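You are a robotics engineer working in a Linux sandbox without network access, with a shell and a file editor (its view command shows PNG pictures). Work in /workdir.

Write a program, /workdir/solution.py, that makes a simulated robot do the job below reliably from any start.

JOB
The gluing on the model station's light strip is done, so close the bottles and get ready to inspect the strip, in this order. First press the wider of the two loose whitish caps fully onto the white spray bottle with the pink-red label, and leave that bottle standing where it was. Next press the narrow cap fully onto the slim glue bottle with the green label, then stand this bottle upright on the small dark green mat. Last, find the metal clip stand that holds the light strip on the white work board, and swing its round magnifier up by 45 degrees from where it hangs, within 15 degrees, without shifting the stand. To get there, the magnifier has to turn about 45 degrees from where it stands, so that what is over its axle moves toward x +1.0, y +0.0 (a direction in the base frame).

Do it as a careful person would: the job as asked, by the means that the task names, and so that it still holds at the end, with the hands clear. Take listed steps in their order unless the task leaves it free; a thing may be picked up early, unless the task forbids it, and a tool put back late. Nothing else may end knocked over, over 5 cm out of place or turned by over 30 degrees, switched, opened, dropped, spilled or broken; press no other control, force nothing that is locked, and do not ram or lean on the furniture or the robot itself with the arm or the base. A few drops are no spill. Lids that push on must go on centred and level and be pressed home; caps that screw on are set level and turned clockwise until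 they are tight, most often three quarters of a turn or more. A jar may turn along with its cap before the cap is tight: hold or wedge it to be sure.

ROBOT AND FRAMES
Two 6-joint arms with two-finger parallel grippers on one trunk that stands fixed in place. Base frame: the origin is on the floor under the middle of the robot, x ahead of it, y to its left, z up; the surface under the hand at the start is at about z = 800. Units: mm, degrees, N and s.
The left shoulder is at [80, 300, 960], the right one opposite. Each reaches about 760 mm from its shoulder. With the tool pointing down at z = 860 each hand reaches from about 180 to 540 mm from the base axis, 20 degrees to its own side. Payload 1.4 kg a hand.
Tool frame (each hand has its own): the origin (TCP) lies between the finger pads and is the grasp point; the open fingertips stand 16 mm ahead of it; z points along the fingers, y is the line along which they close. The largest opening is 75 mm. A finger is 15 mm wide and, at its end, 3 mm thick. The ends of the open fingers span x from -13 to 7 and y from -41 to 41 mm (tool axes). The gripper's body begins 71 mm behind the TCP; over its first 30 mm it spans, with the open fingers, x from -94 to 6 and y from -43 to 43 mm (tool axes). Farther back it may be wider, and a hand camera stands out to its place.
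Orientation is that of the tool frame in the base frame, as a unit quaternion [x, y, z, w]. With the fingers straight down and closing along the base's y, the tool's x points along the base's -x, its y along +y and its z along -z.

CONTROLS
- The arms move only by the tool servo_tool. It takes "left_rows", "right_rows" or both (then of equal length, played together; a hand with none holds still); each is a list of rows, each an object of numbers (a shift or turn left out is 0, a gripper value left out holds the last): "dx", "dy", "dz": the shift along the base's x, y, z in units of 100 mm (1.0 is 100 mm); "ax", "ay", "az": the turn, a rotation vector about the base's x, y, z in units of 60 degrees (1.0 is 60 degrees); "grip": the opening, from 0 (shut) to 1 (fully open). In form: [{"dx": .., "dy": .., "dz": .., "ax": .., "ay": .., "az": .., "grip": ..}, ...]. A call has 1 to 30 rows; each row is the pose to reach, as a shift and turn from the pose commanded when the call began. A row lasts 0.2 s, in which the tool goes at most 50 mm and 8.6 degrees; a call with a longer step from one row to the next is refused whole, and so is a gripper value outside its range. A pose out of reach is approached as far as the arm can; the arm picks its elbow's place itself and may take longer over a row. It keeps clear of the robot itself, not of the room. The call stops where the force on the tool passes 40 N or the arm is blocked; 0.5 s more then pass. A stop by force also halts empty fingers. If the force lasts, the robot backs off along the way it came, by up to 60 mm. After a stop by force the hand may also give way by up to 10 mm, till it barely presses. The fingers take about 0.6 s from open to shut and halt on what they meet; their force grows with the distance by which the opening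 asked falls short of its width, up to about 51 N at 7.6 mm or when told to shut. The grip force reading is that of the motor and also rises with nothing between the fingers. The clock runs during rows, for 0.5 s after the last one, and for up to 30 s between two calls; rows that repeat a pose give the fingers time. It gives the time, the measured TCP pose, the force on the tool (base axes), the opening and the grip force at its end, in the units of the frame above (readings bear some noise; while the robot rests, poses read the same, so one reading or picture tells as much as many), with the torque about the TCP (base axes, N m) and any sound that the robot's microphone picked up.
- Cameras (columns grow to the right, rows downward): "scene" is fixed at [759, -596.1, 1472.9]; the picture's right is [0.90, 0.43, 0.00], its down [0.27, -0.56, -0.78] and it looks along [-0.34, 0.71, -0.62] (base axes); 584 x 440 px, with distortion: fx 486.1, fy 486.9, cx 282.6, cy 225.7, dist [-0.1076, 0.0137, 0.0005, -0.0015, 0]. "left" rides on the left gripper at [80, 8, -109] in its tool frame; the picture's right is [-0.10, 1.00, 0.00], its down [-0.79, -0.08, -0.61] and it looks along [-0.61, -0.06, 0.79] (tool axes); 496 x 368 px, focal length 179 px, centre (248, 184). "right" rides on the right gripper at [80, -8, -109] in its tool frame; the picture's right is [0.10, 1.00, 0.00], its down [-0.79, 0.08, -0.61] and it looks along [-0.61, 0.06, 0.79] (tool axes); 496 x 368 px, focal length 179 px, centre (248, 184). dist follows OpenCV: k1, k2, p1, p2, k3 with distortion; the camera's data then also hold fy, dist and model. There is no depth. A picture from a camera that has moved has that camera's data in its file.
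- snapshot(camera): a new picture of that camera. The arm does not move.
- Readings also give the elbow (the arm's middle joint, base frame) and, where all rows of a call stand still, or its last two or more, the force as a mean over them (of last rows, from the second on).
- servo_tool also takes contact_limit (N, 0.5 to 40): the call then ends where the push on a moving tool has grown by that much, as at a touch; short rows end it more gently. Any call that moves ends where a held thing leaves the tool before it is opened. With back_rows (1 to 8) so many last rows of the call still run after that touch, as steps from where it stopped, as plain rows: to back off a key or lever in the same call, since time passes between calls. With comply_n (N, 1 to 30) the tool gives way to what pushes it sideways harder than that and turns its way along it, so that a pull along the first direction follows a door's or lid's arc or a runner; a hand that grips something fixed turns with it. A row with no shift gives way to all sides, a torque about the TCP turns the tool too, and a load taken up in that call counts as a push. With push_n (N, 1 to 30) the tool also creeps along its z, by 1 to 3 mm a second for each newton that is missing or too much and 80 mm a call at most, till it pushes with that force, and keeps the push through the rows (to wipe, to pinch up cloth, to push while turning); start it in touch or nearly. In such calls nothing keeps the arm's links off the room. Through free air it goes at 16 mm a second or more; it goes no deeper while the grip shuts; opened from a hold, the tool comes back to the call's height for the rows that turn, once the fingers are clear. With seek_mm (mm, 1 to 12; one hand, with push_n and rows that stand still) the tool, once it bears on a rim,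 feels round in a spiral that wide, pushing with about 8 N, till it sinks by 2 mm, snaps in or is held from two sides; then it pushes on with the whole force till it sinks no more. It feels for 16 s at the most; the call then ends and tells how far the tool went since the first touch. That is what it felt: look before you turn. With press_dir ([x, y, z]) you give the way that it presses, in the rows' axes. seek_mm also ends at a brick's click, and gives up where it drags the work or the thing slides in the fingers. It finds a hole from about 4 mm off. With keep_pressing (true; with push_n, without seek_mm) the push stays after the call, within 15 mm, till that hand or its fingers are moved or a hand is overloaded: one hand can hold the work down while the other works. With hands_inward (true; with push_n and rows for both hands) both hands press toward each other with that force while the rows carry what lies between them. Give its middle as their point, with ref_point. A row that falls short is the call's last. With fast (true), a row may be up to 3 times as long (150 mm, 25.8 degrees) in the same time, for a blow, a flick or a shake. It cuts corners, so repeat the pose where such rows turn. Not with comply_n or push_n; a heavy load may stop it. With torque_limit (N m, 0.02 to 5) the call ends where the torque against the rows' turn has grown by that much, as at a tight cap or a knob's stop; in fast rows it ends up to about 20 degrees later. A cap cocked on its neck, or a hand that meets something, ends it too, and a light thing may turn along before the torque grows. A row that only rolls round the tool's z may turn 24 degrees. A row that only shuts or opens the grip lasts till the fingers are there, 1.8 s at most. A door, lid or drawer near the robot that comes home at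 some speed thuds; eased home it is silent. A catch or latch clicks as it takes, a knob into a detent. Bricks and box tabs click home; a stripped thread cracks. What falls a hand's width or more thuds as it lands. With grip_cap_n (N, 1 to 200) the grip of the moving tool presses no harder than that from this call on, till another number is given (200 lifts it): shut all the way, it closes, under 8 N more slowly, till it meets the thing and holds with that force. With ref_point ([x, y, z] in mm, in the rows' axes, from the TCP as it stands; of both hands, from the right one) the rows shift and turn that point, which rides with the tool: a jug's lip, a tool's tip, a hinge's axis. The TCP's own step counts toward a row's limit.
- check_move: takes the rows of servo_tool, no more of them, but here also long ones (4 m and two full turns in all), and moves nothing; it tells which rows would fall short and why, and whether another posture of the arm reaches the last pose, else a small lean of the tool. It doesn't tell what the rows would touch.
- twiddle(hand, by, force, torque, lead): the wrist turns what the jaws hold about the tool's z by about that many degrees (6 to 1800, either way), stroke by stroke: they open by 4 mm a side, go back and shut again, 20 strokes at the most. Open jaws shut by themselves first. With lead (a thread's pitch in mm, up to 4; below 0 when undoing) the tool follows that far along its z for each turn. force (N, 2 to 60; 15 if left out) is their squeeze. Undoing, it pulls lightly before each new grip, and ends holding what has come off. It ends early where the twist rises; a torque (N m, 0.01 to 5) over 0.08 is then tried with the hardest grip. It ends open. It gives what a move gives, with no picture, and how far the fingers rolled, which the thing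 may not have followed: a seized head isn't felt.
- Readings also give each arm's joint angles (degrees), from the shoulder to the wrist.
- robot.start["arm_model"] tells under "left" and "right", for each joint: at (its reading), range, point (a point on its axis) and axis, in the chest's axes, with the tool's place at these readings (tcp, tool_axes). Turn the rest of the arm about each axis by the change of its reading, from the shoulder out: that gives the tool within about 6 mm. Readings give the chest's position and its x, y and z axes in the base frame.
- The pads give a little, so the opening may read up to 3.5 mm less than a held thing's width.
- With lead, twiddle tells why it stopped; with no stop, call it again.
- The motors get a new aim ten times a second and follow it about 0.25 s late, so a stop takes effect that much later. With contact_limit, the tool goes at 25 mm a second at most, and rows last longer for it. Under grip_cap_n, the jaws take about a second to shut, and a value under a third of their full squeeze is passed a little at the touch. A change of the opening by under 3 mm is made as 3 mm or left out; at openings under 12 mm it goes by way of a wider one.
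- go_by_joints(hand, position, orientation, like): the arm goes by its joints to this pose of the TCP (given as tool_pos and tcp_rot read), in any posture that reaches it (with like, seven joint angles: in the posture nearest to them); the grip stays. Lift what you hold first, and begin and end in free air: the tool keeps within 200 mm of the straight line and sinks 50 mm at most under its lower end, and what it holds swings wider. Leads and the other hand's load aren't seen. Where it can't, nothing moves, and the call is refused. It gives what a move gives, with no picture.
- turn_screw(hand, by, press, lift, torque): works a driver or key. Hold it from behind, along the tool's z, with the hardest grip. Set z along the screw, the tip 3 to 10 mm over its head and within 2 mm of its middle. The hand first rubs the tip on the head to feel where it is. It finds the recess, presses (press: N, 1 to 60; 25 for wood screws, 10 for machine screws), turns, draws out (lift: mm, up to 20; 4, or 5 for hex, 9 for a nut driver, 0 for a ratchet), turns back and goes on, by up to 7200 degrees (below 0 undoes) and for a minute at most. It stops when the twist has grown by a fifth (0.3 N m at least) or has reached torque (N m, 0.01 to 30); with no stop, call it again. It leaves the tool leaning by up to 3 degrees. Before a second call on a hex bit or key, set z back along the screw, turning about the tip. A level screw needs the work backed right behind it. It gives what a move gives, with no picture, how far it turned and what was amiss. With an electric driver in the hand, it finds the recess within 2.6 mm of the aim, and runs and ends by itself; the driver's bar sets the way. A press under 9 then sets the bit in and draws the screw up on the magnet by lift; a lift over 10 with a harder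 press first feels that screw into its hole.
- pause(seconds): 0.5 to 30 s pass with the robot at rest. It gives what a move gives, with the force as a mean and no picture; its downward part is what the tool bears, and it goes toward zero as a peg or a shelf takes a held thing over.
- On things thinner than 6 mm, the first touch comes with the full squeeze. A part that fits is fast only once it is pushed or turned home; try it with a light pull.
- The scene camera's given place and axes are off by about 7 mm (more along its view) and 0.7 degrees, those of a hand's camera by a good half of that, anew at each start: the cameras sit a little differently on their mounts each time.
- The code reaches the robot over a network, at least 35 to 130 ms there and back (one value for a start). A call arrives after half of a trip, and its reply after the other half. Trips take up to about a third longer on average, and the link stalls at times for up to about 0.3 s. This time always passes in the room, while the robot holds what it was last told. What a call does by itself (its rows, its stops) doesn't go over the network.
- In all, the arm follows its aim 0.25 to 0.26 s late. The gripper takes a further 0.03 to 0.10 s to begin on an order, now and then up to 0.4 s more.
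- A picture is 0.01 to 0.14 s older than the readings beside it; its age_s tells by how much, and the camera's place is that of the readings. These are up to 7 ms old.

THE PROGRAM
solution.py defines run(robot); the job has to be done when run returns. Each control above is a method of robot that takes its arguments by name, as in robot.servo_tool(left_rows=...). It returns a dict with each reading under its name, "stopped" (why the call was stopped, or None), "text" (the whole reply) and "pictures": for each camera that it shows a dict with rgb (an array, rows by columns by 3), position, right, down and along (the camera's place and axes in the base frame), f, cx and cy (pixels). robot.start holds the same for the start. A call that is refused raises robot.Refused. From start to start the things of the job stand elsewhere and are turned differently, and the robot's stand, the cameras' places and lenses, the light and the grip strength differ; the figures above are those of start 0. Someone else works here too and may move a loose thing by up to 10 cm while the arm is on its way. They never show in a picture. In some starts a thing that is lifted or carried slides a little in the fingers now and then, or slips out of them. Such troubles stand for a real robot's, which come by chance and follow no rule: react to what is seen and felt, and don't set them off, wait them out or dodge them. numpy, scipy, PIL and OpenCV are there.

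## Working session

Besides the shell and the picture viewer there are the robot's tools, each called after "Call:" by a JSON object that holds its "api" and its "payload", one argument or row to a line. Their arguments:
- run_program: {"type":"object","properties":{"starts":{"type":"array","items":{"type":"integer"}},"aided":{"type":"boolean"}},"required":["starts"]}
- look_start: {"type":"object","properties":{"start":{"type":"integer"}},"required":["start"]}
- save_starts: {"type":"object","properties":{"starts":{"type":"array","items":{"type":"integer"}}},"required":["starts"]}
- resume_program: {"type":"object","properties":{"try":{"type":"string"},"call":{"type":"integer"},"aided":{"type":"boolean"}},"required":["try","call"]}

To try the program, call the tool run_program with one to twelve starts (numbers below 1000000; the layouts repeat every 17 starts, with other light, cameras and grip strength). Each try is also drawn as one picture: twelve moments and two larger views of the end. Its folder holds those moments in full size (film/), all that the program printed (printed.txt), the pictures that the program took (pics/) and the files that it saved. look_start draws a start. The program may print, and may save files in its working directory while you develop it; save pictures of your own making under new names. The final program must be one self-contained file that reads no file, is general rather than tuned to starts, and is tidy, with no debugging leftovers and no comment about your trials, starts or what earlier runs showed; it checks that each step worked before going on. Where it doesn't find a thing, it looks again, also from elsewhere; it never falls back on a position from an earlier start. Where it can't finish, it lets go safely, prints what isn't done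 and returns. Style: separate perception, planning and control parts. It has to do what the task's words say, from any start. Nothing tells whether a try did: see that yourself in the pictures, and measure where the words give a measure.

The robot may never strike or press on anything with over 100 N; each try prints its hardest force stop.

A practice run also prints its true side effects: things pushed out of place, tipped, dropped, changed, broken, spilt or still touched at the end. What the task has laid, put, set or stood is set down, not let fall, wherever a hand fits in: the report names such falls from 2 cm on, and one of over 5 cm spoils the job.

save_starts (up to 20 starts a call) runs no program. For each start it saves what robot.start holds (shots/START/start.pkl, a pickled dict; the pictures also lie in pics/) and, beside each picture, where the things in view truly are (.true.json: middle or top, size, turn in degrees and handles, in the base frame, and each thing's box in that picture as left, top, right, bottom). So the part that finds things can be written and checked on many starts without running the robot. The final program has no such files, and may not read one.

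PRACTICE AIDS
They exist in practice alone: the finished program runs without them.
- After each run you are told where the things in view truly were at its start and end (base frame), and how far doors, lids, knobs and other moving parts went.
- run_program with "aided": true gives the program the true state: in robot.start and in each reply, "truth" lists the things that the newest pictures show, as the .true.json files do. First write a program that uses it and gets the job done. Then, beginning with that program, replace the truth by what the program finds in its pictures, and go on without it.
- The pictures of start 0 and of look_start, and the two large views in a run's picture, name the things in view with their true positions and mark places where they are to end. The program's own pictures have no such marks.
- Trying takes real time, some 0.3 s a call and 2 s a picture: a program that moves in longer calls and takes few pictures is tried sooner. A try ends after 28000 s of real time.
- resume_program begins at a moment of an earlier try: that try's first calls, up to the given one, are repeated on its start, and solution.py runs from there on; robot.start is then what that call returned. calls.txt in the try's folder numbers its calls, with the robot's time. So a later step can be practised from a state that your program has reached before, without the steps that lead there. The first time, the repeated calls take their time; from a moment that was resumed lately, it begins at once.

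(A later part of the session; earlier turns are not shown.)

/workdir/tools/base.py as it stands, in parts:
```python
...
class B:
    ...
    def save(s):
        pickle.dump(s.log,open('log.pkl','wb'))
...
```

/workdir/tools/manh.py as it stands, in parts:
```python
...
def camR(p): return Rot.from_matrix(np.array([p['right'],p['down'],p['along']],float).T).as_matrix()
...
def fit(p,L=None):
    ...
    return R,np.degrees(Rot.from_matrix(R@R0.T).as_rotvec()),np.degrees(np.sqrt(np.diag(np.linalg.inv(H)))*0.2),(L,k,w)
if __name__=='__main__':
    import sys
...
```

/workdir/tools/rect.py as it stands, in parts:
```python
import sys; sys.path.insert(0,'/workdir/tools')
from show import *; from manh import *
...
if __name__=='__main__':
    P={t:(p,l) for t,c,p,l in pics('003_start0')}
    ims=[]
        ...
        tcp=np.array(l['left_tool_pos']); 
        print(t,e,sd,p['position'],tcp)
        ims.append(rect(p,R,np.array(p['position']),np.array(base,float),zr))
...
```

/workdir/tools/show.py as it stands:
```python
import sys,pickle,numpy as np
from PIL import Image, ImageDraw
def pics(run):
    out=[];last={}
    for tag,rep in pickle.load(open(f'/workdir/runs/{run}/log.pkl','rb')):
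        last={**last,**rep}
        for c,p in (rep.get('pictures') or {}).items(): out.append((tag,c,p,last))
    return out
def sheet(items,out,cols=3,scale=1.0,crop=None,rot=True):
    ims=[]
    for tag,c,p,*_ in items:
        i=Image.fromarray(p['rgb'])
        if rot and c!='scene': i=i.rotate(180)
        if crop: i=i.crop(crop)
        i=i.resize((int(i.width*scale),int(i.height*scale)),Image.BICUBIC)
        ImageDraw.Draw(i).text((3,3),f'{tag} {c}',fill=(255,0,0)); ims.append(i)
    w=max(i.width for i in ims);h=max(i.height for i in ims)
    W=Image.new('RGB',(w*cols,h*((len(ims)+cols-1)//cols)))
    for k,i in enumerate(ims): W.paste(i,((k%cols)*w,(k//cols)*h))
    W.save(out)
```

View /workdir/view/a.png

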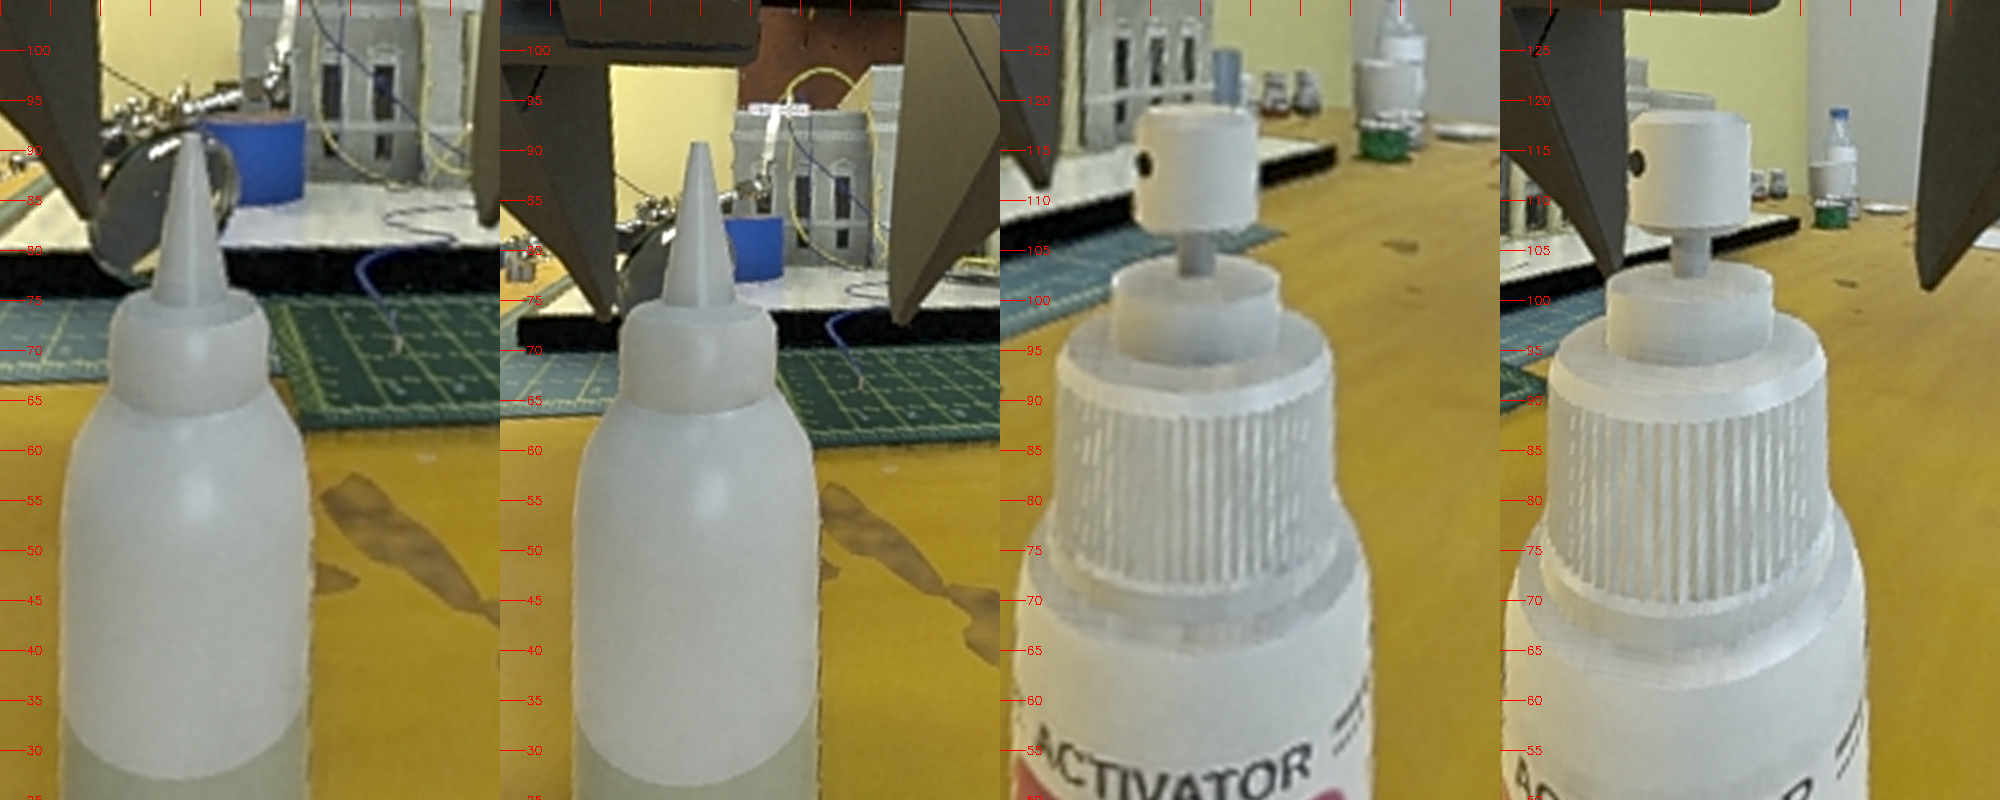

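```bash
cd /workdir && mkdir -p src && cat > src/a_geom.py <<'E'
import cv2
import numpy as np
from scipy.spatial.transform import Rotation

UP = np.array([0.0, 0.0, 1.0])


def turn(rotvec_deg):
    """Rotation matrix of a rotation vector in degrees."""
    return Rotation.from_rotvec(np.asarray(rotvec_deg, float), degrees=True).as_matrix()


def turn_of(matrix):
    """Rotation vector, in degrees, of a rotation matrix."""
    return Rotation.from_matrix(matrix).as_rotvec(degrees=True)


def unit(vector):
    return vector / np.maximum(np.linalg.norm(vector, axis=-1, keepdims=True), 1e-9)


def level(vector):
    """The horizontal part of a vector."""
    return np.asarray(vector, float) * [1.0, 1.0, 0.0]


def heading(yaw):
    return np.array([np.cos(np.radians(yaw)), np.sin(np.radians(yaw)), 0.0])


def yaw_of(vector):
    return float(np.degrees(np.arctan2(vector[1], vector[0])))


def angle_between(a, b):
    return float(np.degrees(np.arccos(np.clip(unit(a) @ unit(b), -1.0, 1.0))))


def tool_rotation(yaw, pitch):
    """Tool axes for jaws that close level, the fingers leaning from straight down toward the heading."""
    return turn([0, 0, yaw]) @ turn([0, -pitch, 0]) @ np.diag([-1.0, 1.0, -1.0])
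E
cat > tools/rev.py <<'E'
import sys; sys.path.insert(0,'/workdir/tools')
exec(open('/workdir/src/a_geom.py').read())
from show import pics, sheet
from PIL import Image
import manh
np.set_printoptions(precision=2,suppress=True,linewidth=200)
class View:
    def __init__(s,p,R=None):
        s.rgb=p['rgb']; s.pos=np.array(p['position'],float); s.R=manh.camR(p) if R is None else R
        s.f=np.array([p['f'],p.get('fy',p['f'])]); s.c=np.array([p['cx'],p['cy']])-0.5
        s.blue=cv2.GaussianBlur(s.rgb[...,2].astype(np.float32),(0,0),0.6)
    def project(s,X):
        Y=(X-s.pos)@s.R
        return Y[...,:2]/Y[...,2:]*s.f+s.c
def sample(img,uv):
    sh=uv.shape[:-1]; u=uv.reshape(-1,uv.shape[-2],2).astype(np.float32)
    return cv2.remap(img,u[...,0],u[...,1],cv2.INTER_CUBIC,borderMode=cv2.BORDER_REPLICATE).reshape(sh+img.shape[2:])
class Shape:
    def __init__(s,prof):
        s.prof=np.array(prof,float); s.h=s.prof[-1,1]
    def outline(s,base,axis,eye,step=1.5):
        d=eye-base; H=d@axis; u=d-H*axis; D=max(np.linalg.norm(u),1e-6); u=u/D; w=np.cross(axis,u)
        P=np.vstack([[0,0],s.prof,[0,s.h]]); seg=np.diff(P,axis=0); L=np.linalg.norm(seg,axis=1)
        N=np.c_[seg[:,1],-seg[:,0]]/L[:,None]
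        rows=[]
        for k in range(1,len(seg)-1):
            if N[k,0]<1e-6: continue
            n=max(1,int(round(L[k]/step))); t=(np.arange(n)+.5)/n
            r,z=(P[k]+t[:,None]*seg[k]).T
            c=(N[k,0]*r+N[k,1]*(z-H))/(N[k,0]*D)
            ok=np.abs(c)<1
            rows.append(np.c_[r,z,np.arccos(np.clip(c,-1,1)),np.tile(N[k],(n,1)),k-1+t-1+1][ok])
        for k in range(1,len(P)-1):
            r,z=P[k]; a,b=N[k-1],N[k]
            if a[0]*b[1]-a[1]*b[0]<=1e-6: continue
            n=max(3,int(np.pi*r/step)); phi=(np.arange(n)+.5)/n*np.pi
            v=np.c_[r-D*np.cos(phi),np.full(n,z-H)]
            ok=(v@a)*(v@b)<0
            m=np.abs(v@b)[:,None]*a+np.abs(v@a)[:,None]*b
            rows.append(np.c_[np.full(n,r),np.full(n,z),phi,unit(m),np.full(n,k-1.)][ok])
        A=np.vstack(rows); A=np.vstack([A,A*[1,1,-1,1,1,1]])
        rad=np.cos(A[:,2:3])*u+np.sin(A[:,2:3])*w
        X=A[:,:1]*rad+A[:,1:2]*axis; Nn=A[:,3:4]*rad+A[:,4:5]*axis
        ray=unit(X-d); Q=(X+0.25*Nn)[:,None]+ray[:,None]*np.arange(-70,70,1.0)[:,None]
        z=Q@axis; rho=np.sqrt(np.maximum((Q**2).sum(-1)-z**2,0))
        hid=(rho<np.interp(z,s.prof[:,1],s.prof[:,0],left=-1,right=-1)).any(1)
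        return base+X[~hid],Nn[~hid],A[~hid]
def img_normal(v,N):
    return unit((N@v.R)[:,:2])
def edges(v,uv,n,L):
    t=np.arange(-L-1,L+1.01,0.25); tg=n@[[0,1],[-1,0]]
    prof=sum(sample(v.blue,uv[:,None]+k*tg[:,None]+t[:,None]*n[:,None]) for k in(-.7,0,.7))/3
    g=(prof[:,:-4]-prof[:,4:]); tt=t[2:-2]
    pk=(g[:,1:-1]>=g[:,:-2])&(g[:,1:-1]>g[:,2:])
    sc=np.where(pk,np.minimum(g[:,1:-1],25)*np.exp(-0.5*(tt[1:-1]/L)**2),-1); j=sc.argmax(1)+1; i=np.arange(len(uv))
    a,b,c=g[i,j-1],g[i,j],g[i,j+1]
    off=tt[j]+0.25*0.5*(a-c)/np.minimum(a-2*b+c,-1e-6)
    st=np.where(sc.max(1)>0,b,0)
    H,W=v.blue.shape
    st*=(uv[:,0]>3)&(uv[:,0]<W-4)&(uv[:,1]>3)&(uv[:,1]<H-4)
    return off,st
def fitpose(v,sh,base,axis=UP,tilt_sd=0.01,Ls=(10,8,6,4,3,2,2,1.5,1.5),bias_sd=0.3):
    base=np.array(base,float); axis=np.array(axis,float); bias=0; a0=axis.copy()
    for L in Ls:
        X,N,A=sh.outline(base,axis,v.pos); uv=v.project(X); n=img_normal(v,N)
        off,st=edges(v,uv+bias*n,n,L)
        Jt=np.stack([((v.project(X+1e-3*e)-uv)*n).sum(1)/1e-3 for e in np.eye(3)],1)
        Jr=np.cross(X-base,Jt)*np.pi/180
        J=np.c_[Jt,Jr,np.ones(len(X))]
        pr=np.r_[[1/30**2]*3,[1/tilt_sd**2]*3,1/bias_sd**2]*0.5**2
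        x0=np.r_[0,0,0,np.degrees(np.cross(axis,a0)),-bias]
        d=np.zeros(7)
        for k in range(5):
            r=off-J@d; w=np.clip((st-3)/12,0,1)/(1+(r/max(0.4,L/4 if k>1 else L/2))**2)**2
            H=J.T@(J*w[:,None])+np.diag(pr); d=np.linalg.solve(H,J.T@(w*off)+pr*x0)
        base=base+d[:3]; axis=turn(d[3:6])@axis; bias+=d[6]
    return dict(base=base,axis=axis,bias=bias,q=w.mean(),rms=np.sqrt((w*r*r).sum()/w.sum()),uv=uv+bias*n,n=n,off=r,w=w,A=A,X=X,J=J)
def draw(v,fits,S=4,pad=12,size=None):
    uv=np.vstack([f['uv'] for f in fits]); H,W=v.rgb.shape[:2]
    x0,y0=np.maximum(uv.min(0)-pad,0).astype(int); x1,y1=np.minimum(uv.max(0)+pad,[W,H]).astype(int)
    if size: S=size/max(y1-y0,x1-x0)
    im=cv2.resize(v.rgb[y0:y1,x0:x1],None,fx=S,fy=S,interpolation=cv2.INTER_CUBIC)
    for f in fits:
        for p,w in zip(f['uv'],f['w']):
            cv2.circle(im,tuple(np.round(((p-[x0,y0]+.5)*S-.5)*16).astype(int)),16,(0,255,0) if w>0.3 else (255,0,0),-1,cv2.LINE_AA,4)
    return im[::-1,::-1]
def hcat(ims,out):
    h=max(i.shape[0] for i in ims)
    Image.fromarray(np.hstack([np.pad(i,((0,h-i.shape[0]),(0,4),(0,0))) for i in ims])).save(out)
GB=[(11.7,0),(12.7,1.5),(12.7,57),(12,62),(10.3,66),(8,69),(8,76.3),(6.8,78),(3.8,78.01),(3.6,81),(1,95)]
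SB=[(17,0),(18,2),(18,71),(17,75),(14.3,78),(14,79),(14,95.5),(12.8,98),(8.4,98.01),(8.4,104),(1.9,104.01),(1.9,109),(6.2,109.01),(6.2,120),(5.4,121)]
GC=[(5.7,0),(5.7,2),(4.6,10),(3.4,19.5),(4.8,20.5),(4.8,23)]
SC=[(11,0),(11,1.5),(10.2,1.6),(9.6,26.5),(8.5,28)]
if __name__=='__main__':
    ims=[]
    tr={'gb':([475,125,800],GB),'sb':([414,-14,800],SB),'gc':([490,230,800],GC),'sc':([500,-110,800],SC)}
    P={t:p for t,c,p,l in pics('003_start0')+pics('002_start0')}
    for t,k in [('gc1','gc'),('gc2','gc'),('gb1','gb'),('left_0_30_45','gb'),('sb1','sb'),('left_0_30_45','sb'),('right_0_30_30','sb'),('right_0_30_30','sc'),('left_0_30_45','sc')]:
        v=View(P[t],manh.fit(P[t])[0]); f=fitpose(v,Shape(tr[k][1]),tr[k][0])
        print(t,k,f['base']-tr[k][0],'bias %.2f q %.2f rms %.2f'%(f['bias'],f['q'],f['rms']))
        ims.append(draw(v,[f],size=520 if k in('gb','sb') else 330))
    hcat(ims,'view/a.png')
E
python3 tools/rev.py
```

```text
gc1 gc [ 4.6   1.21 -3.85] bias -0.24 q 0.33 rms 0.25
gc2 gc [ 5.78  1.9  -4.12] bias -0.04 q 0.34 rms 0.22
gb1 gb [-22.85   1.64   3.38] bias 0.01 q 0.07 rms 0.16
left_0_30_45 gb [10.05  1.48 -6.96] bias 1.09 q 0.65 rms 0.17
sb1 sb [ 5.85  1.69 -2.19] bias -0.00 q 0.31 rms 0.22
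left_0_30_45 sb [ 0.16 -0.81 -3.53] bias -0.25 q 0.05 rms 0.23
right_0_30_30 sb [ -6.48 -15.41   5.76] bias 0.07 q 0.43 rms 0.22
right_0_30_30 sc [ -5.14 -14.65  -0.25] bias 0.12 q 0.50 rms 0.19
left_0_30_45 sc [ 17.08 -15.69 -13.3 ] bias 0.42 q 0.77 rms 0.14
```

View /workdir/view/a.png

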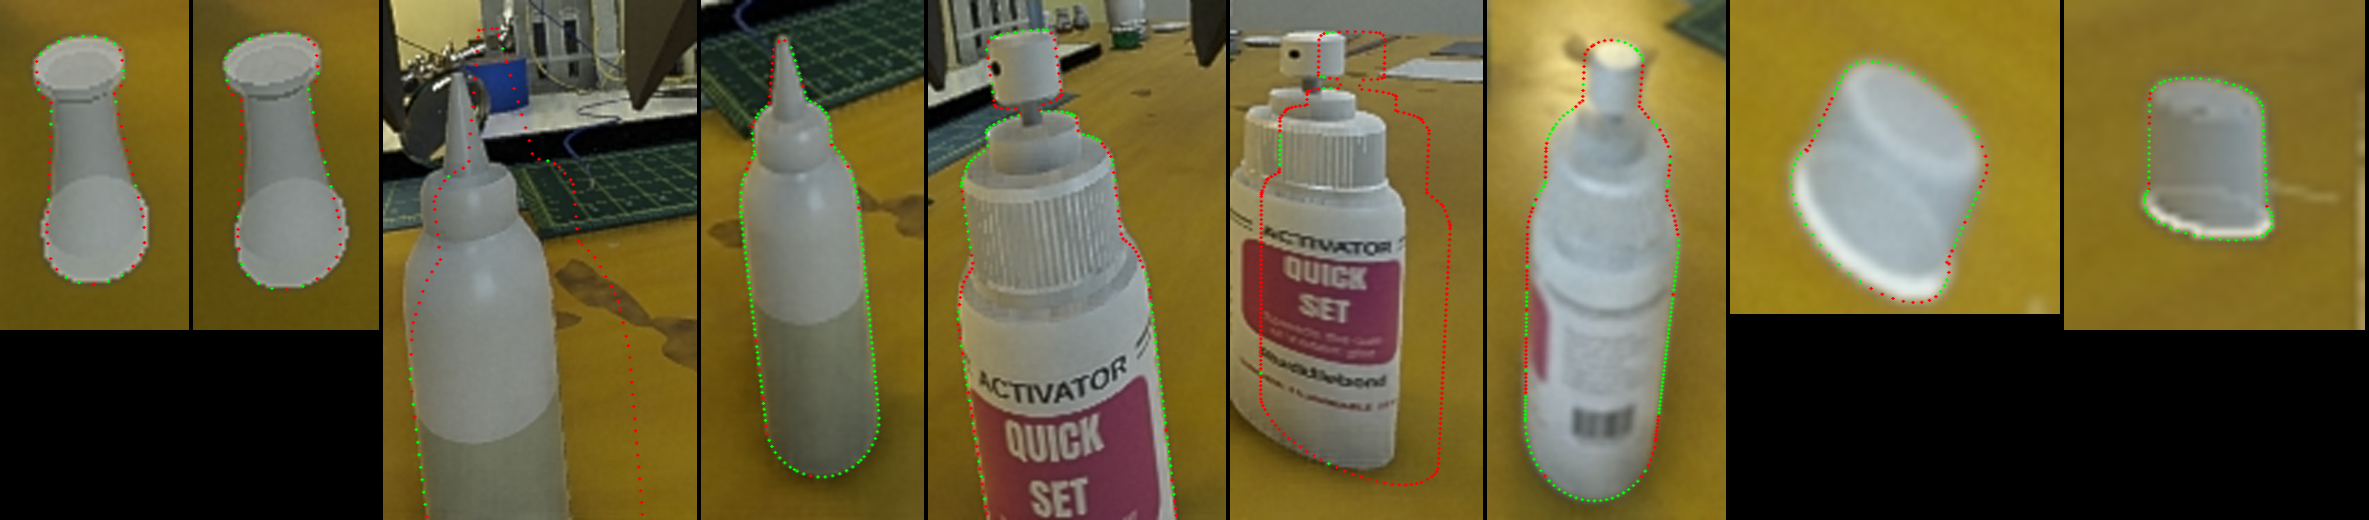

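```bash
cd /workdir && cat > src/c_kin.py <<'E'


class Kinematics:
    """Forward and inverse kinematics of one arm in the base frame."""

    MOVING = [0, 1, 3, 4, 5, 6]

    def __init__(self, model, chest_position, chest_axes):
        to_base = np.array(chest_axes, float).T
        self.zero = np.array(model["at"], float)[self.MOVING]
        self.limits = np.array(model["range"], float)[self.MOVING]
        self.points = np.array(model["point"], float)[self.MOVING] @ to_base.T + chest_position
        self.axes = unit(np.array(model["axis"], float)[self.MOVING] @ to_base.T)
        self.tcp = to_base @ np.array(model["tcp"], float) + chest_position
        self.tool = Rotation.from_matrix(to_base @ np.array(model["tool_axes"], float).T).as_matrix()

    def chain(self, joints):
        """Tool position and axes, and each joint's point and axis."""
        steps = Rotation.from_rotvec(self.axes * (joints - self.zero)[:, None], degrees=True).as_matrix()
        rotation, shift, points, axes = np.eye(3), np.zeros(3), [], []
        for step, point, axis in zip(steps, self.points, self.axes):
            points.append(rotation @ point + shift)
            axes.append(rotation @ axis)
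            rotation = rotation @ step
            shift = points[-1] - rotation @ point
        return rotation @ self.tcp + shift, rotation @ self.tool, np.array(points), np.array(axes)

    def forward(self, joints):
        return self.chain(joints)[:2]

    def inverse(self, position, rotation, seed=None, margin=3.0):
        """Joint angles for a pose, or None if it is out of reach."""
        low, high = self.limits[:, 0] + margin, self.limits[:, 1] - margin
        low[2] += 3 * margin
        joints = np.array(self.zero if seed is None else seed, float)
        for _ in range(40):
            at, axes_now, points, axes = self.chain(joints)
            error = np.r_[position - at, 200 * np.radians(turn_of(rotation @ axes_now.T))]
            if np.linalg.norm(error) < 0.02:
                return joints
            jacobian = np.vstack([np.cross(axes, at - points).T, 200 * axes.T])
            step = np.degrees(np.linalg.solve(jacobian.T @ jacobian + 25 * np.eye(6), jacobian.T @ error))
            moved = np.clip(joints + step * min(1.0, 20 / np.abs(step).max()), low, high)
            if np.abs(moved - joints).max() < 1e-3:
                break
            joints = moved
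        return None
E
cat > tools/base2.py <<'E'

import pickle, time
np.set_printoptions(precision=2,suppress=True,linewidth=200)
CAM={'left':np.array([80,8,-109.]),'right':np.array([80,-8,-109.])}
class B:
    def __init__(s,robot,model=None):
        s.r=robot; s.last=dict(robot.start); s.log=[]; s.T={}; s.note(robot.start,'start')
        st=robot.start
        s.K={h:Kinematics((model or st['arm_model'])[h],np.array([0,0,960.]),np.eye(3)) for h in CAM}
        s.cmd={h:s.pose(h) for h in CAM}
    def note(s,rep,tag):
        s.last={**s.last,**rep}
        for t in rep.get('truth') or []: s.T[t['name']]=t
        s.log.append((tag,rep)); return rep
    def pose(s,h): return np.array(s.last[h+'_tool_pos'],float),Rotation.from_quat(s.last[h+'_tcp_rot']).as_matrix()
    def q(s,h): return np.array(s.last[h+'_joint angles'],float)[Kinematics.MOVING]
    def play(s,h,poses,grip=None,tag='servo',**kw):
        for i in range(0,len(poses),30):
            p0,R0=s.cmd[h]; rows=[]
            for p,R in poses[i:i+30]:
                row=dict(zip(('dx','dy','dz','ax','ay','az'),map(float,np.r_[(p-p0)/100,turn_of(R@R0.T)/60])))
                if grip is not None: row['grip']=float(grip)
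                rows.append(row)
            rep=s.note(s.r.servo_tool(**{h+'_rows':rows},**kw),tag)
            s.cmd[h]=poses[i:i+30][-1]
            if rep['stopped']:
                print('STOP',rep['stopped']); s.cmd[h]=s.pose(h); break
        return rep
    def line(s,h,p,R=None,step=40,hold=0,**kw):
        p0,R0=s.cmd[h]; R=R0 if R is None else R; p=np.array(p,float); rv=turn_of(R@R0.T)
        n=int(max(1,np.ceil(np.linalg.norm(p-p0)/step),np.ceil(np.linalg.norm(rv)/8)))
        return s.play(h,[(p0+(p-p0)*i/n,turn(rv*i/n)@R0) for i in list(range(1,n+1))+[n]*hold],**kw)
    def go(s,h,p,R=None,**kw):
        R=s.cmd[h][1] if R is None else R
        if s.K[h].inverse(np.array(p,float),R) is None: print('unreachable',p); return None
        return s.line(h,p,R,**kw)
    def rel(s,h,d,**kw): return s.line(h,s.cmd[h][0]+np.array(d,float),**kw)
    def err(s,h):
        p,R=s.pose(h); return np.r_[p-s.cmd[h][0],turn_of(R@s.cmd[h][1].T)]
    def camgo(s,h,c,yaw,pitch,**kw):
        R=tool_rotation(yaw,pitch); return s.go(h,np.array(c,float)-R@CAM[h],R,**kw)
    def snap(s,c,tag='snap'): return s.note(s.r.snapshot(camera=c),tag)
    def save(s): pickle.dump(s.log,open('log.pkl','wb'))
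    def true(s,n): return np.array(s.T[n]['centre'],float)
def radial(h,p): return yaw_of(np.array(p[:2])-[60,300 if h=='left' else -300])
E
cat > tools/e3.py <<'E'
def run(robot):
    b=B(robot)
    try:
        for h in CAM: b.rel(h,[0,0,80])
        for h,name,top in(('left','instant glue bottle',895),('right','glue activator bottle',921)):
            c=b.true(name); y=radial(h,c); R=tool_rotation(y,35); p=np.array([c[0],c[1],top+35.]); u=heading(y); w=np.cross(UP,u)
            b.go(h,p+[0,0,50],R); b.go(h,p,R); K=b.K[h]
            print('fk err',K.forward(b.q(h))[0]-b.pose(h)[0])
            def rep(tag):
                qc=K.inverse(*b.cmd[h]); qm=K.inverse(*b.pose(h)); e=b.pose(h)[0]-p
                print(tag,'cmd',np.array([u,w,UP])@(b.cmd[h][0]-p),'got',np.array([u,w,UP])@e,'dq',qm-qc,'F',b.last[h+'_wrist_force'])
            for nm,d in(('u',u),('w',w),('z',UP)):
                for k in (3,6,9,12,9,6,3,0,-3,-6,-9,-12,-6,0):
                    b.line(h,p+k*d); rep(nm)
                    if k in(12,-12,0): b.snap(h,f'{h}_{nm}_{k}')
            # dither
            for trial in range(4):
                d=np.array([[15,0,10],[-15,10,0],[0,-15,15],[-10,-10,20]][trial],float)
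                b.line(h,p+d); b.line(h,p); rep('plain')
                q0=K.inverse(p,R)
                amp=np.array([1,1,1,2,2,2.])*1.0
                poses=[K.forward(q0+amp*(-1)**i*(1-i/12)) for i in range(13)]
                b.play(h,poses); rep('dither'); b.snap(h,f'{h}_dither')
            b.rel(h,[0,0,50]); b.go(h,[380,300 if h=='left' else -300,1000],tool_rotation(0,25))
    finally:
        b.save()
E
cat src/a_geom.py src/c_kin.py tools/base2.py tools/e3.py > solution.py
```

```text
(no output)
```

Call:
{"api": "run_program", "payload": {
  "starts": [0],
  "aided": true
}}

```text
start 0: the program ran to its end; ended at 121 s after 150 calls; force stops 0; side effects: none; picture: runs/004_start0/film.png
truly, at the start (base frame, mm): glue activator bottle middle [414.0, -14.0, 852.0], turned -167.0 degrees; instant glue bottle middle [475.0, 125.0, 847.0], turned 54.0 degrees; small craft mat middle [654.0, -22.0, 803.0], turned -90.0 degrees; magnifier middle [669.0, 135.0, 856.0], turned to -0.2 degrees (shut -5.0, open 95.0); glue cap middle [490.0, 230.0, 811.0], turned -90.0 degrees; spray cap middle [500.0, -110.0, 814.0], turned -90.0 degrees; activator spray button middle [414.0, -14.0, 915.0], slid to -0.0 (shut 0.0, open 5.0); notched model roof middle [670.0, 400.0, 810.0], turned -84.0 degrees; spare-clamp wing nut middle [739.0, 219.0, 863.0], turned to -0.0 degrees (shut -180.0, open 90.0); model entrance steps middle [630.0, 560.0, 806.0], turned -86.0 degrees; magnifier wing nut middle [725.0, 131.0, 886.0], turned to 0.0 degrees (shut -180.0, open 90.0); model wall panel middle [510.0, -650.0, 801.0], turned -90.0 degrees; stand cross bar middle [750.0, 147.0, 876.0], turned to -0.0 degrees (shut -60.0, open 60.0);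 helping-hands stand middle [750.0, 136.0, 851.0], turned -91.0 degrees; green circuit board middle [725.0, 502.0, 801.0], turned -98.0 degrees; pliers handle middle [744.0, -114.0, 828.0], turned to 34.0 degrees (shut 0.0, open 50.0)
truly, at the end (base frame, mm): glue activator bottle middle [414.0, -14.0, 852.0], turned -167.0 degrees; instant glue bottle middle [475.0, 125.0, 847.0], turned 54.0 degrees; small craft mat middle [654.0, -22.0, 803.0], turned -90.0 degrees; magnifier middle [669.0, 135.0, 856.0], turned to -0.2 degrees (shut -5.0, open 95.0); glue cap middle [490.0, 230.0, 811.0], turned -90.0 degrees; spray cap middle [500.0, -110.0, 814.0], turned -90.0 degrees; activator spray button middle [414.0, -14.0, 915.0], slid to -0.0 (shut 0.0, open 5.0); notched model roof middle [670.0, 400.0, 810.0], turned -84.0 degrees; spare-clamp wing nut middle [739.0, 219.0, 863.0], turned to -0.0 degrees (shut -180.0, open 90.0); magnifier wing nut middle [725.0, 131.0, 886.0], turned to 0.0 degrees (shut -180.0, open 90.0); model entrance steps middle [630.0, 560.0, 806.0], turned -86.0 degrees; stand cross bar middle [750.0, 147.0, 876.0], turned to -0.0 degrees (shut -60.0, open 60.0); model wall panel middle [510.0, -650.0, 801.0], turned -90.0 degrees; helping-hands stand middle [750.0, 136.0, 851.0], turned -91.0 degrees; pliers handle middle [744.0, -114.0, 828.0], turned to 34.0 degrees (shut 0.0, open 50.0); green circuit board middle [725.0, 502.0, 801.0], turned -98.0 degrees
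truly, parts that move: magnifier turns from -5 (shut) to 95 (open) degrees: -0.2 at the start, -0.2 to -0.2 on the way, -0.2 at the end; activator spray button slides from 0 (shut) to 5 (open) mm: -0 at the start, -0 to -0 on the way, -0 at the end; spare-clamp wing nut turns from -180 (shut) to 90 (open) degrees: -0 at the start, -0 to -0 on the way, -0 at the end; magnifier wing nut turns from -180 (shut) to 90 (open) degrees: 0 at the start, 0 to 0 on the way, 0 at the end; stand cross bar turns from -60 (shut) to 60 (open) degrees: -0 at the start, -0 to -0 on the way, -0 at the end; pliers handle turns from 0 (shut) to 50 (open) degrees: 34 at the start, 34 to 34 on the way, 34 at the end; clip wing nut turns from -180 (shut) to 90 (open) degrees: 0 at the start, 0 to 0 on the way, 0 at the end; clip arm turns from -60 (shut) to 60 (open) degrees: -0 at the start, -0 to -0 on the way, -0 at the end
.] got [-0.98 -8.21  1.1 ] dq [-0.18 -0.39  0.35 -0.15  0.24 -0.16] F [-5.1, -5.6, -2.5]
w cmd [0. 0. 0.] got [ 0.12 -1.77  1.7 ] dq [-0.3  -0.3   0.15 -0.2  -0.32 -0.38] F [-1.7, -2.5, -0.1]
z cmd [0. 0. 3.] got [-1.18 -1.62  1.9 ] dq [-0.27 -0.31  0.71 -0.5  -0.27 -0.36] F [-2.4, -2.5, -2.1]
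z cmd [0. 0. 6.] got [ 0.59 -1.5   6.1 ] dq [-0.22 -0.12  0.27 -0.45 -0.17 -0.34] F [0.4, -1.5, -1.6]
z cmd [0. 0. 9.] got [ 0.28 -1.25  7.3 ] dq [-0.2  -0.07  0.57 -0.7  -0.19 -0.31] F [-2.5, -2.8, -1.3]
z cmd [ 0.  0. 12.] got [ 0.8  -1.55 11.1 ] dq [-0.24  0.03  0.26 -0.49 -0.22 -0.35] F [-2.6, -1.8, -2.2]
z cmd [0. 0. 9.] got [ 0.89 -0.97 11.  ] dq [-0.2  -0.04 -0.3   0.1  -0.3  -0.29] F [0.0, -0.8, 0.1]
z cmd [0. 0. 6.] got [ 1.33 -0.43 10.7 ] dq [-0.11 -0.09 -0.81  0.56 -0.21 -0.22] F [1.7, 0.6, 1.6]
z cmd [0. 0. 3.] got [ 1.36 -0.71  8.4 ] dq [-0.15 -0.11 -0.94  0.71 -0.23 -0.25] F [0.7, -0.4, 1.3]
z cmd [0. 0. 0.] got [ 0.25 -0.33  4.3 ] dq [-0.11 -0.26 -0.54  0.56 -0.24 -0.21] F [1.6, 0.3, 2.0]
z cmd [ 0.  0. -3.] got [0.41 0.19 2.7 ] dq [-0.07 -0.38 -0.64  0.64 -0.29 -0.15] F [0.4, -1.2, 2.0]
z cmd [ 0.  0. -6.] got [ 0.58 -0.08  0.3 ] dq [-0.09 -0.48 -0.59  0.55 -0.28 -0.22] F [0.3, -0.1, 2.5]
z cmd [ 0.  0. -9.] got [ 0.61  0.28 -2.5 ] dq [-0.04 -0.49 -0.62  0.6  -0.24 -0.18] F [-0.1, -0.9, 1.4]
z cmd [  0.   0. -12.] got [ 0.48  0.12 -6.1 ] dq [-0.06 -0.51 -0.46  0.45 -0.26 -0.2 ] F [-0.5, -0.2, 3.4]
z cmd [ 0.  0. -6.] got [-0.77 -0.15 -6.7 ] dq [-0.08 -0.33  0.7  -0.62 -0.23 -0.19] F [-2.3, -2.5, -1.6]
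z cmd [0. 0. 0.] got [ 0.78  0.01 -0.6 ] dq [-0.11 -0.03  0.3  -0.54 -0.35 -0.18] F [-3.0, -2.7, -1.1]
plain cmd [0. 0. 0.] got [ 1.27 -1.29 -6.5 ] dq [-0.21  1.22 -0.52  0.23 -0.18 -0.21] F [5.1, 2.8, 1.8]
dither cmd [-0.  0.  0.] got [ 0.11  0.94 -0.7 ] dq [ 0.16 -0.    0.18 -0.24  0.15  0.2 ] F [0.0, 0.1, -0.5]
plain cmd [0. 0. 0.] got [-1.15  0.16 -1.9 ] dq [ 0.12 -0.09  0.49 -0.27  0.35  0.26] F [-4.0, -2.5, -1.7]
dither cmd [-0.  0.  0.] got [-1.05 -0.18  1.6 ] dq [-0.03 -0.22 -0.1   0.39 -0.05 -0.15] F [-3.3, -3.0, -3.5]
plain cmd [0. 0. 0.] got [-1.84 -2.76  2.1 ] dq [-0.37 -0.29 -0.17  0.68 -0.18 -0.45] F [-5.7, -4.9, -3.1]
dither cmd [-0.  0.  0.] got [-1.3   0.15 -0.3 ] dq [ 0.05 -0.11  0.13  0.19  0.06 -0.11] F [-2.5, -2.0, -1.7]
plain cmd [0. 0. 0.] got [-2.86  0.12  2.4 ] dq [ 0.05 -0.53  0.07  0.67  0.06 -0.11] F [-4.8, -3.9, -1.5]
dither cmd [-0.  0.  0.] got [ 0.81 -0.91  0.8 ] dq [-0.03 -0.02 -0.07 -0.13  0.19 -0.12] F [1.1, 0.3, -0.2]
```

```bash
cd /workdir && head -52 runs/004_start0/printed.txt | cut -c1-130
```

```text
fk err [-0.37 -0.25  0.15]
u cmd [ 3. -0.  0.] got [-0.45 -0.73 -1.7 ] dq [-0.03 -0.45  0.89 -0.18 -0.26  0.32] F [-3.8, 1.6, 0.4]
u cmd [ 6. -0.  0.] got [ 3.93 -0.84 -0.2 ] dq [ 0.02 -0.57  0.9  -0.52 -0.15  0.31] F [-5.0, 2.0, -1.5]
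u cmd [ 9. -0.  0.] got [ 8.84 -1.15  0.3 ] dq [ 0.03 -0.31  0.5  -0.54 -0.27  0.21] F [-5.0, 2.0, -2.7]
u cmd [12. -0.  0.] got [11.55 -0.88  0.9 ] dq [-0.   -0.48  0.64 -0.62 -0.27  0.18] F [-5.0, 2.2, -1.6]
u cmd [ 9. -0.  0.] got [11.29 -0.77  0.9 ] dq [-0.02  0.11 -0.17 -0.4  -0.27  0.17] F [2.8, -0.2, 0.0]
u cmd [ 6. -0.  0.] got [ 7.5  -1.07 -3.4 ] dq [ 0.05  0.79 -0.45  0.07 -0.16  0.25] F [3.5, -2.3, -0.2]
u cmd [ 3. -0.  0.] got [ 4.55 -1.01 -2.6 ] dq [ 0.04  0.75 -0.58  0.23 -0.16  0.24] F [4.2, -2.5, 0.5]
u cmd [0. 0. 0.] got [ 0.44 -0.79 -3.6 ] dq [-0.01  0.76 -0.44  0.34 -0.23  0.24] F [3.4, -2.1, 0.7]
u cmd [-3.  0.  0.] got [-3.6  -0.22 -3.3 ] dq [-0.1   0.6  -0.34  0.5  -0.3   0.17] F [2.3, -0.9, -0.6]
u cmd [-6.  0.  0.] got [-6.49 -0.57 -2.9 ] dq [-0.05  0.6  -0.43  0.58 -0.28  0.21] F [4.7, -1.4, 0.7]
u cmd [-9.  0.  0.] got [-9.06 -0.13 -2.9 ] dq [-0.13  0.77 -0.69  0.78 -0.34  0.15] F [4.7, -2.6, 0.6]
u cmd [-12.   0.   0.] got [-12.78  -0.83  -3.2 ] dq [-0.01  0.56 -0.28  0.49 -0.25  0.24] F [6.6, -1.4, 1.5]
u cmd [-6.  0.  0.] got [-9.  -1.3  0.6] dq [ 0.06 -0.56  0.54  0.16 -0.26  0.15] F [-7.2, 3.8, -1.7]
u cmd [0. 0. 0.] got [-1.3  -0.77  2.1 ] dq [-0.03 -0.64  0.51 -0.22 -0.3   0.17] F [-5.4, 3.5, -1.3]
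w cmd [-0.  3.  0.] got [-1.32  1.07  1.8 ] dq [ 0.19 -0.61  0.52 -0.24 -0.11  0.21] F [-4.1, 1.3, -1.0]
w cmd [0. 6. 0.] got [-1.29  5.64  2.  ] dq [ 0.05 -0.58  0.43 -0.13  0.06  0.14] F [-3.7, 0.2, -0.2]
w cmd [-0.  9.  0.] got [-1.29  8.46  2.6 ] dq [ 0.19 -0.67  0.43 -0.13  0.41  0.28] F [-3.0, 0.9, -0.7]
w cmd [ 0. 12.  0.] got [-1.26 11.73  2.5 ] dq [ 0.2  -0.65  0.42 -0.12  0.52  0.26] F [-3.7, 0.9, -1.8]
w cmd [-0.  9.  0.] got [-1.19 10.03  2.  ] dq [-0.04 -0.6   0.48 -0.23  0.24 -0.01] F [-2.7, 1.4, -1.0]
w cmd [0. 6. 0.] got [-1.1  9.3  2.4] dq [-0.39 -0.52  0.23  0.05 -0.01 -0.4 ] F [-1.9, 1.0, -0.9]
w cmd [-0.  3.  0.] got [-1.06  4.33  1.7 ] dq [-0.21 -0.42  0.23  0.03 -0.21 -0.39] F [-1.7, 1.4, -0.4]
w cmd [0. 0. 0.] got [-1.19  0.26  1.7 ] dq [-0.1  -0.46  0.28  0.01 -0.32 -0.49] F [-3.6, 1.9, -0.4]
w cmd [ 0. -3.  0.] got [-1.25 -1.94  1.7 ] dq [-0.22 -0.47  0.3   0.   -0.39 -0.58] F [-1.2, 2.1, -1.0]
w cmd [-0. -6.  0.] got [-1.22 -5.07  1.6 ] dq [-0.2  -0.46  0.32 -0.02 -0.37 -0.57] F [-3.7, 1.8, -1.7]
w cmd [ 0. -9.  0.] got [-1.15 -8.08  1.8 ] dq [-0.19 -0.47  0.27  0.01 -0.34 -0.46] F [-3.0, 1.3, -0.8]
w cmd [ -0. -12.   0.] got [ -0.98 -10.29   1.5 ] dq [-0.31 -0.42  0.29 -0.04 -0.4  -0.55] F [-4.4, 2.7, -1.5]
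w cmd [-0. -6.  0.] got [-1.   -7.15  1.3 ] dq [ 0.17 -0.4   0.3  -0.07  0.08  0.12] F [-4.0, 1.0, -0.1]
w cmd [0. 0. 0.] got [-0.85 -0.03  0.9 ] dq [ 0.1  -0.3   0.24 -0.04  0.33  0.24] F [-3.6, 1.2, 0.6]
z cmd [0. 0. 3.] got [-0.98  0.78  2.1 ] dq [ 0.02 -0.14  0.38 -0.22  0.33  0.04] F [-4.3, 2.1, -1.2]
z cmd [0. 0. 6.] got [-0.47  0.34  4.5 ] dq [ 0.07  0.07  0.2  -0.13  0.34  0.09] F [-7.4, 1.8, -2.2]
z cmd [0. 0. 9.] got [-1.8   0.65  4.6 ] dq [ 0.06  0.12  0.7  -0.41  0.4   0.08] F [-2.5, 0.4, -1.5]
z cmd [ 0.  0. 12.] got [-0.67  0.04  8.2 ] dq [ 0.16  0.24  0.43 -0.38  0.48  0.16] F [-2.1, 0.7, -1.4]
z cmd [0. 0. 9.] got [-0.62  0.17  8.2 ] dq [ 0.14  0.13 -0.11  0.28  0.47  0.14] F [1.3, -0.4, 0.0]
z cmd [0. 0. 6.] got [-0.17  0.15  7.5 ] dq [ 0.1  -0.   -0.4   0.54  0.36  0.12] F [1.4, 0.0, 1.3]
z cmd [0. 0. 3.] got [0.24 0.21 5.7 ] dq [ 0.11 -0.13 -0.42  0.47  0.41  0.11] F [-1.0, 0.2, 0.7]
z cmd [0. 0. 0.] got [0.81 0.13 4.5 ] dq [ 0.14 -0.29 -0.53  0.49  0.46  0.1 ] F [-0.1, -1.5, 1.6]
z cmd [ 0.  0. -3.] got [ 0.58 -0.08  2.1 ] dq [ 0.13 -0.39 -0.52  0.57  0.34  0.12] F [3.2, -1.0, 1.3]
z cmd [ 0.  0. -6.] got [ 0.83  0.35 -0.1 ] dq [ 0.08 -0.47 -0.55  0.57  0.37  0.18] F [1.5, 0.1, 2.3]
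z cmd [ 0.  0. -9.] got [ 0.84  0.57 -2.  ] dq [ 0.04 -0.54 -0.72  0.8   0.35  0.15] F [0.5, -1.3, 1.6]
z cmd [  0.   0. -12.] got [ 0.54  0.01 -5.5 ] dq [ 0.12 -0.51 -0.69  0.85  0.37  0.22] F [0.1, -0.3, 3.1]
z cmd [ 0.  0. -6.] got [-0.41 -0.06 -5.5 ] dq [ 0.15 -0.17  0.14 -0.05  0.43  0.14] F [-3.9, 1.1, -1.1]
z cmd [0. 0. 0.] got [-2.86  0.1  -4.9 ] dq [ 0.12  0.13  0.71 -0.18  0.4   0.17] F [-2.7, 1.3, -3.2]
plain cmd [0. 0. 0.] got [-2.17  1.8  -8.7 ] dq [-0.14  1.    0.14  0.23  0.17 -0.23] F [6.3, -1.6, 0.6]
dither cmd [-0.  0. -0.] got [ 0.53 -0.75  2.2 ] dq [ 0.17 -0.26 -0.02 -0.08  0.19 -0.02] F [1.7, -0.4, 1.8]
plain cmd [0. 0. 0.] got [-1.34  0.09  1.4 ] dq [ 0.06 -0.72  0.85 -0.63  0.18 -0.04] F [-4.6, 1.2, -0.7]
dither cmd [-0.  0. -0.] got [-2.25 -0.08 -4.3 ] dq [-0.06  0.15  0.58 -0.18 -0.2  -0.08] F [-0.5, 0.5, -1.4]
plain cmd [0. 0. 0.] got [0.03 0.45 0.3 ] dq [-0.01  0.25 -0.56  0.67  0.15  0.09] F [3.7, -2.2, 1.3]
dither cmd [-0.  0. -0.] got [-1.69  0.15 -3.  ] dq [-0.03  0.14  0.32  0.01 -0.09 -0.21] F [1.3, -1.0, -0.3]
plain cmd [0. 0. 0.] got [ 2.46 -0.7   8.3 ] dq [ 0.18 -0.76 -0.42 -0.03  0.27  0.03] F [-4.3, 0.9, 1.2]
dither cmd [-0.  0. -0.] got [-1.14 -1.67 -0.9 ] dq [ 0.15 -0.07  0.23  0.02 -0.16 -0.02] F [0.7, -0.4, 0.5]
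fk err [-0.14  0.15  0.26]
```

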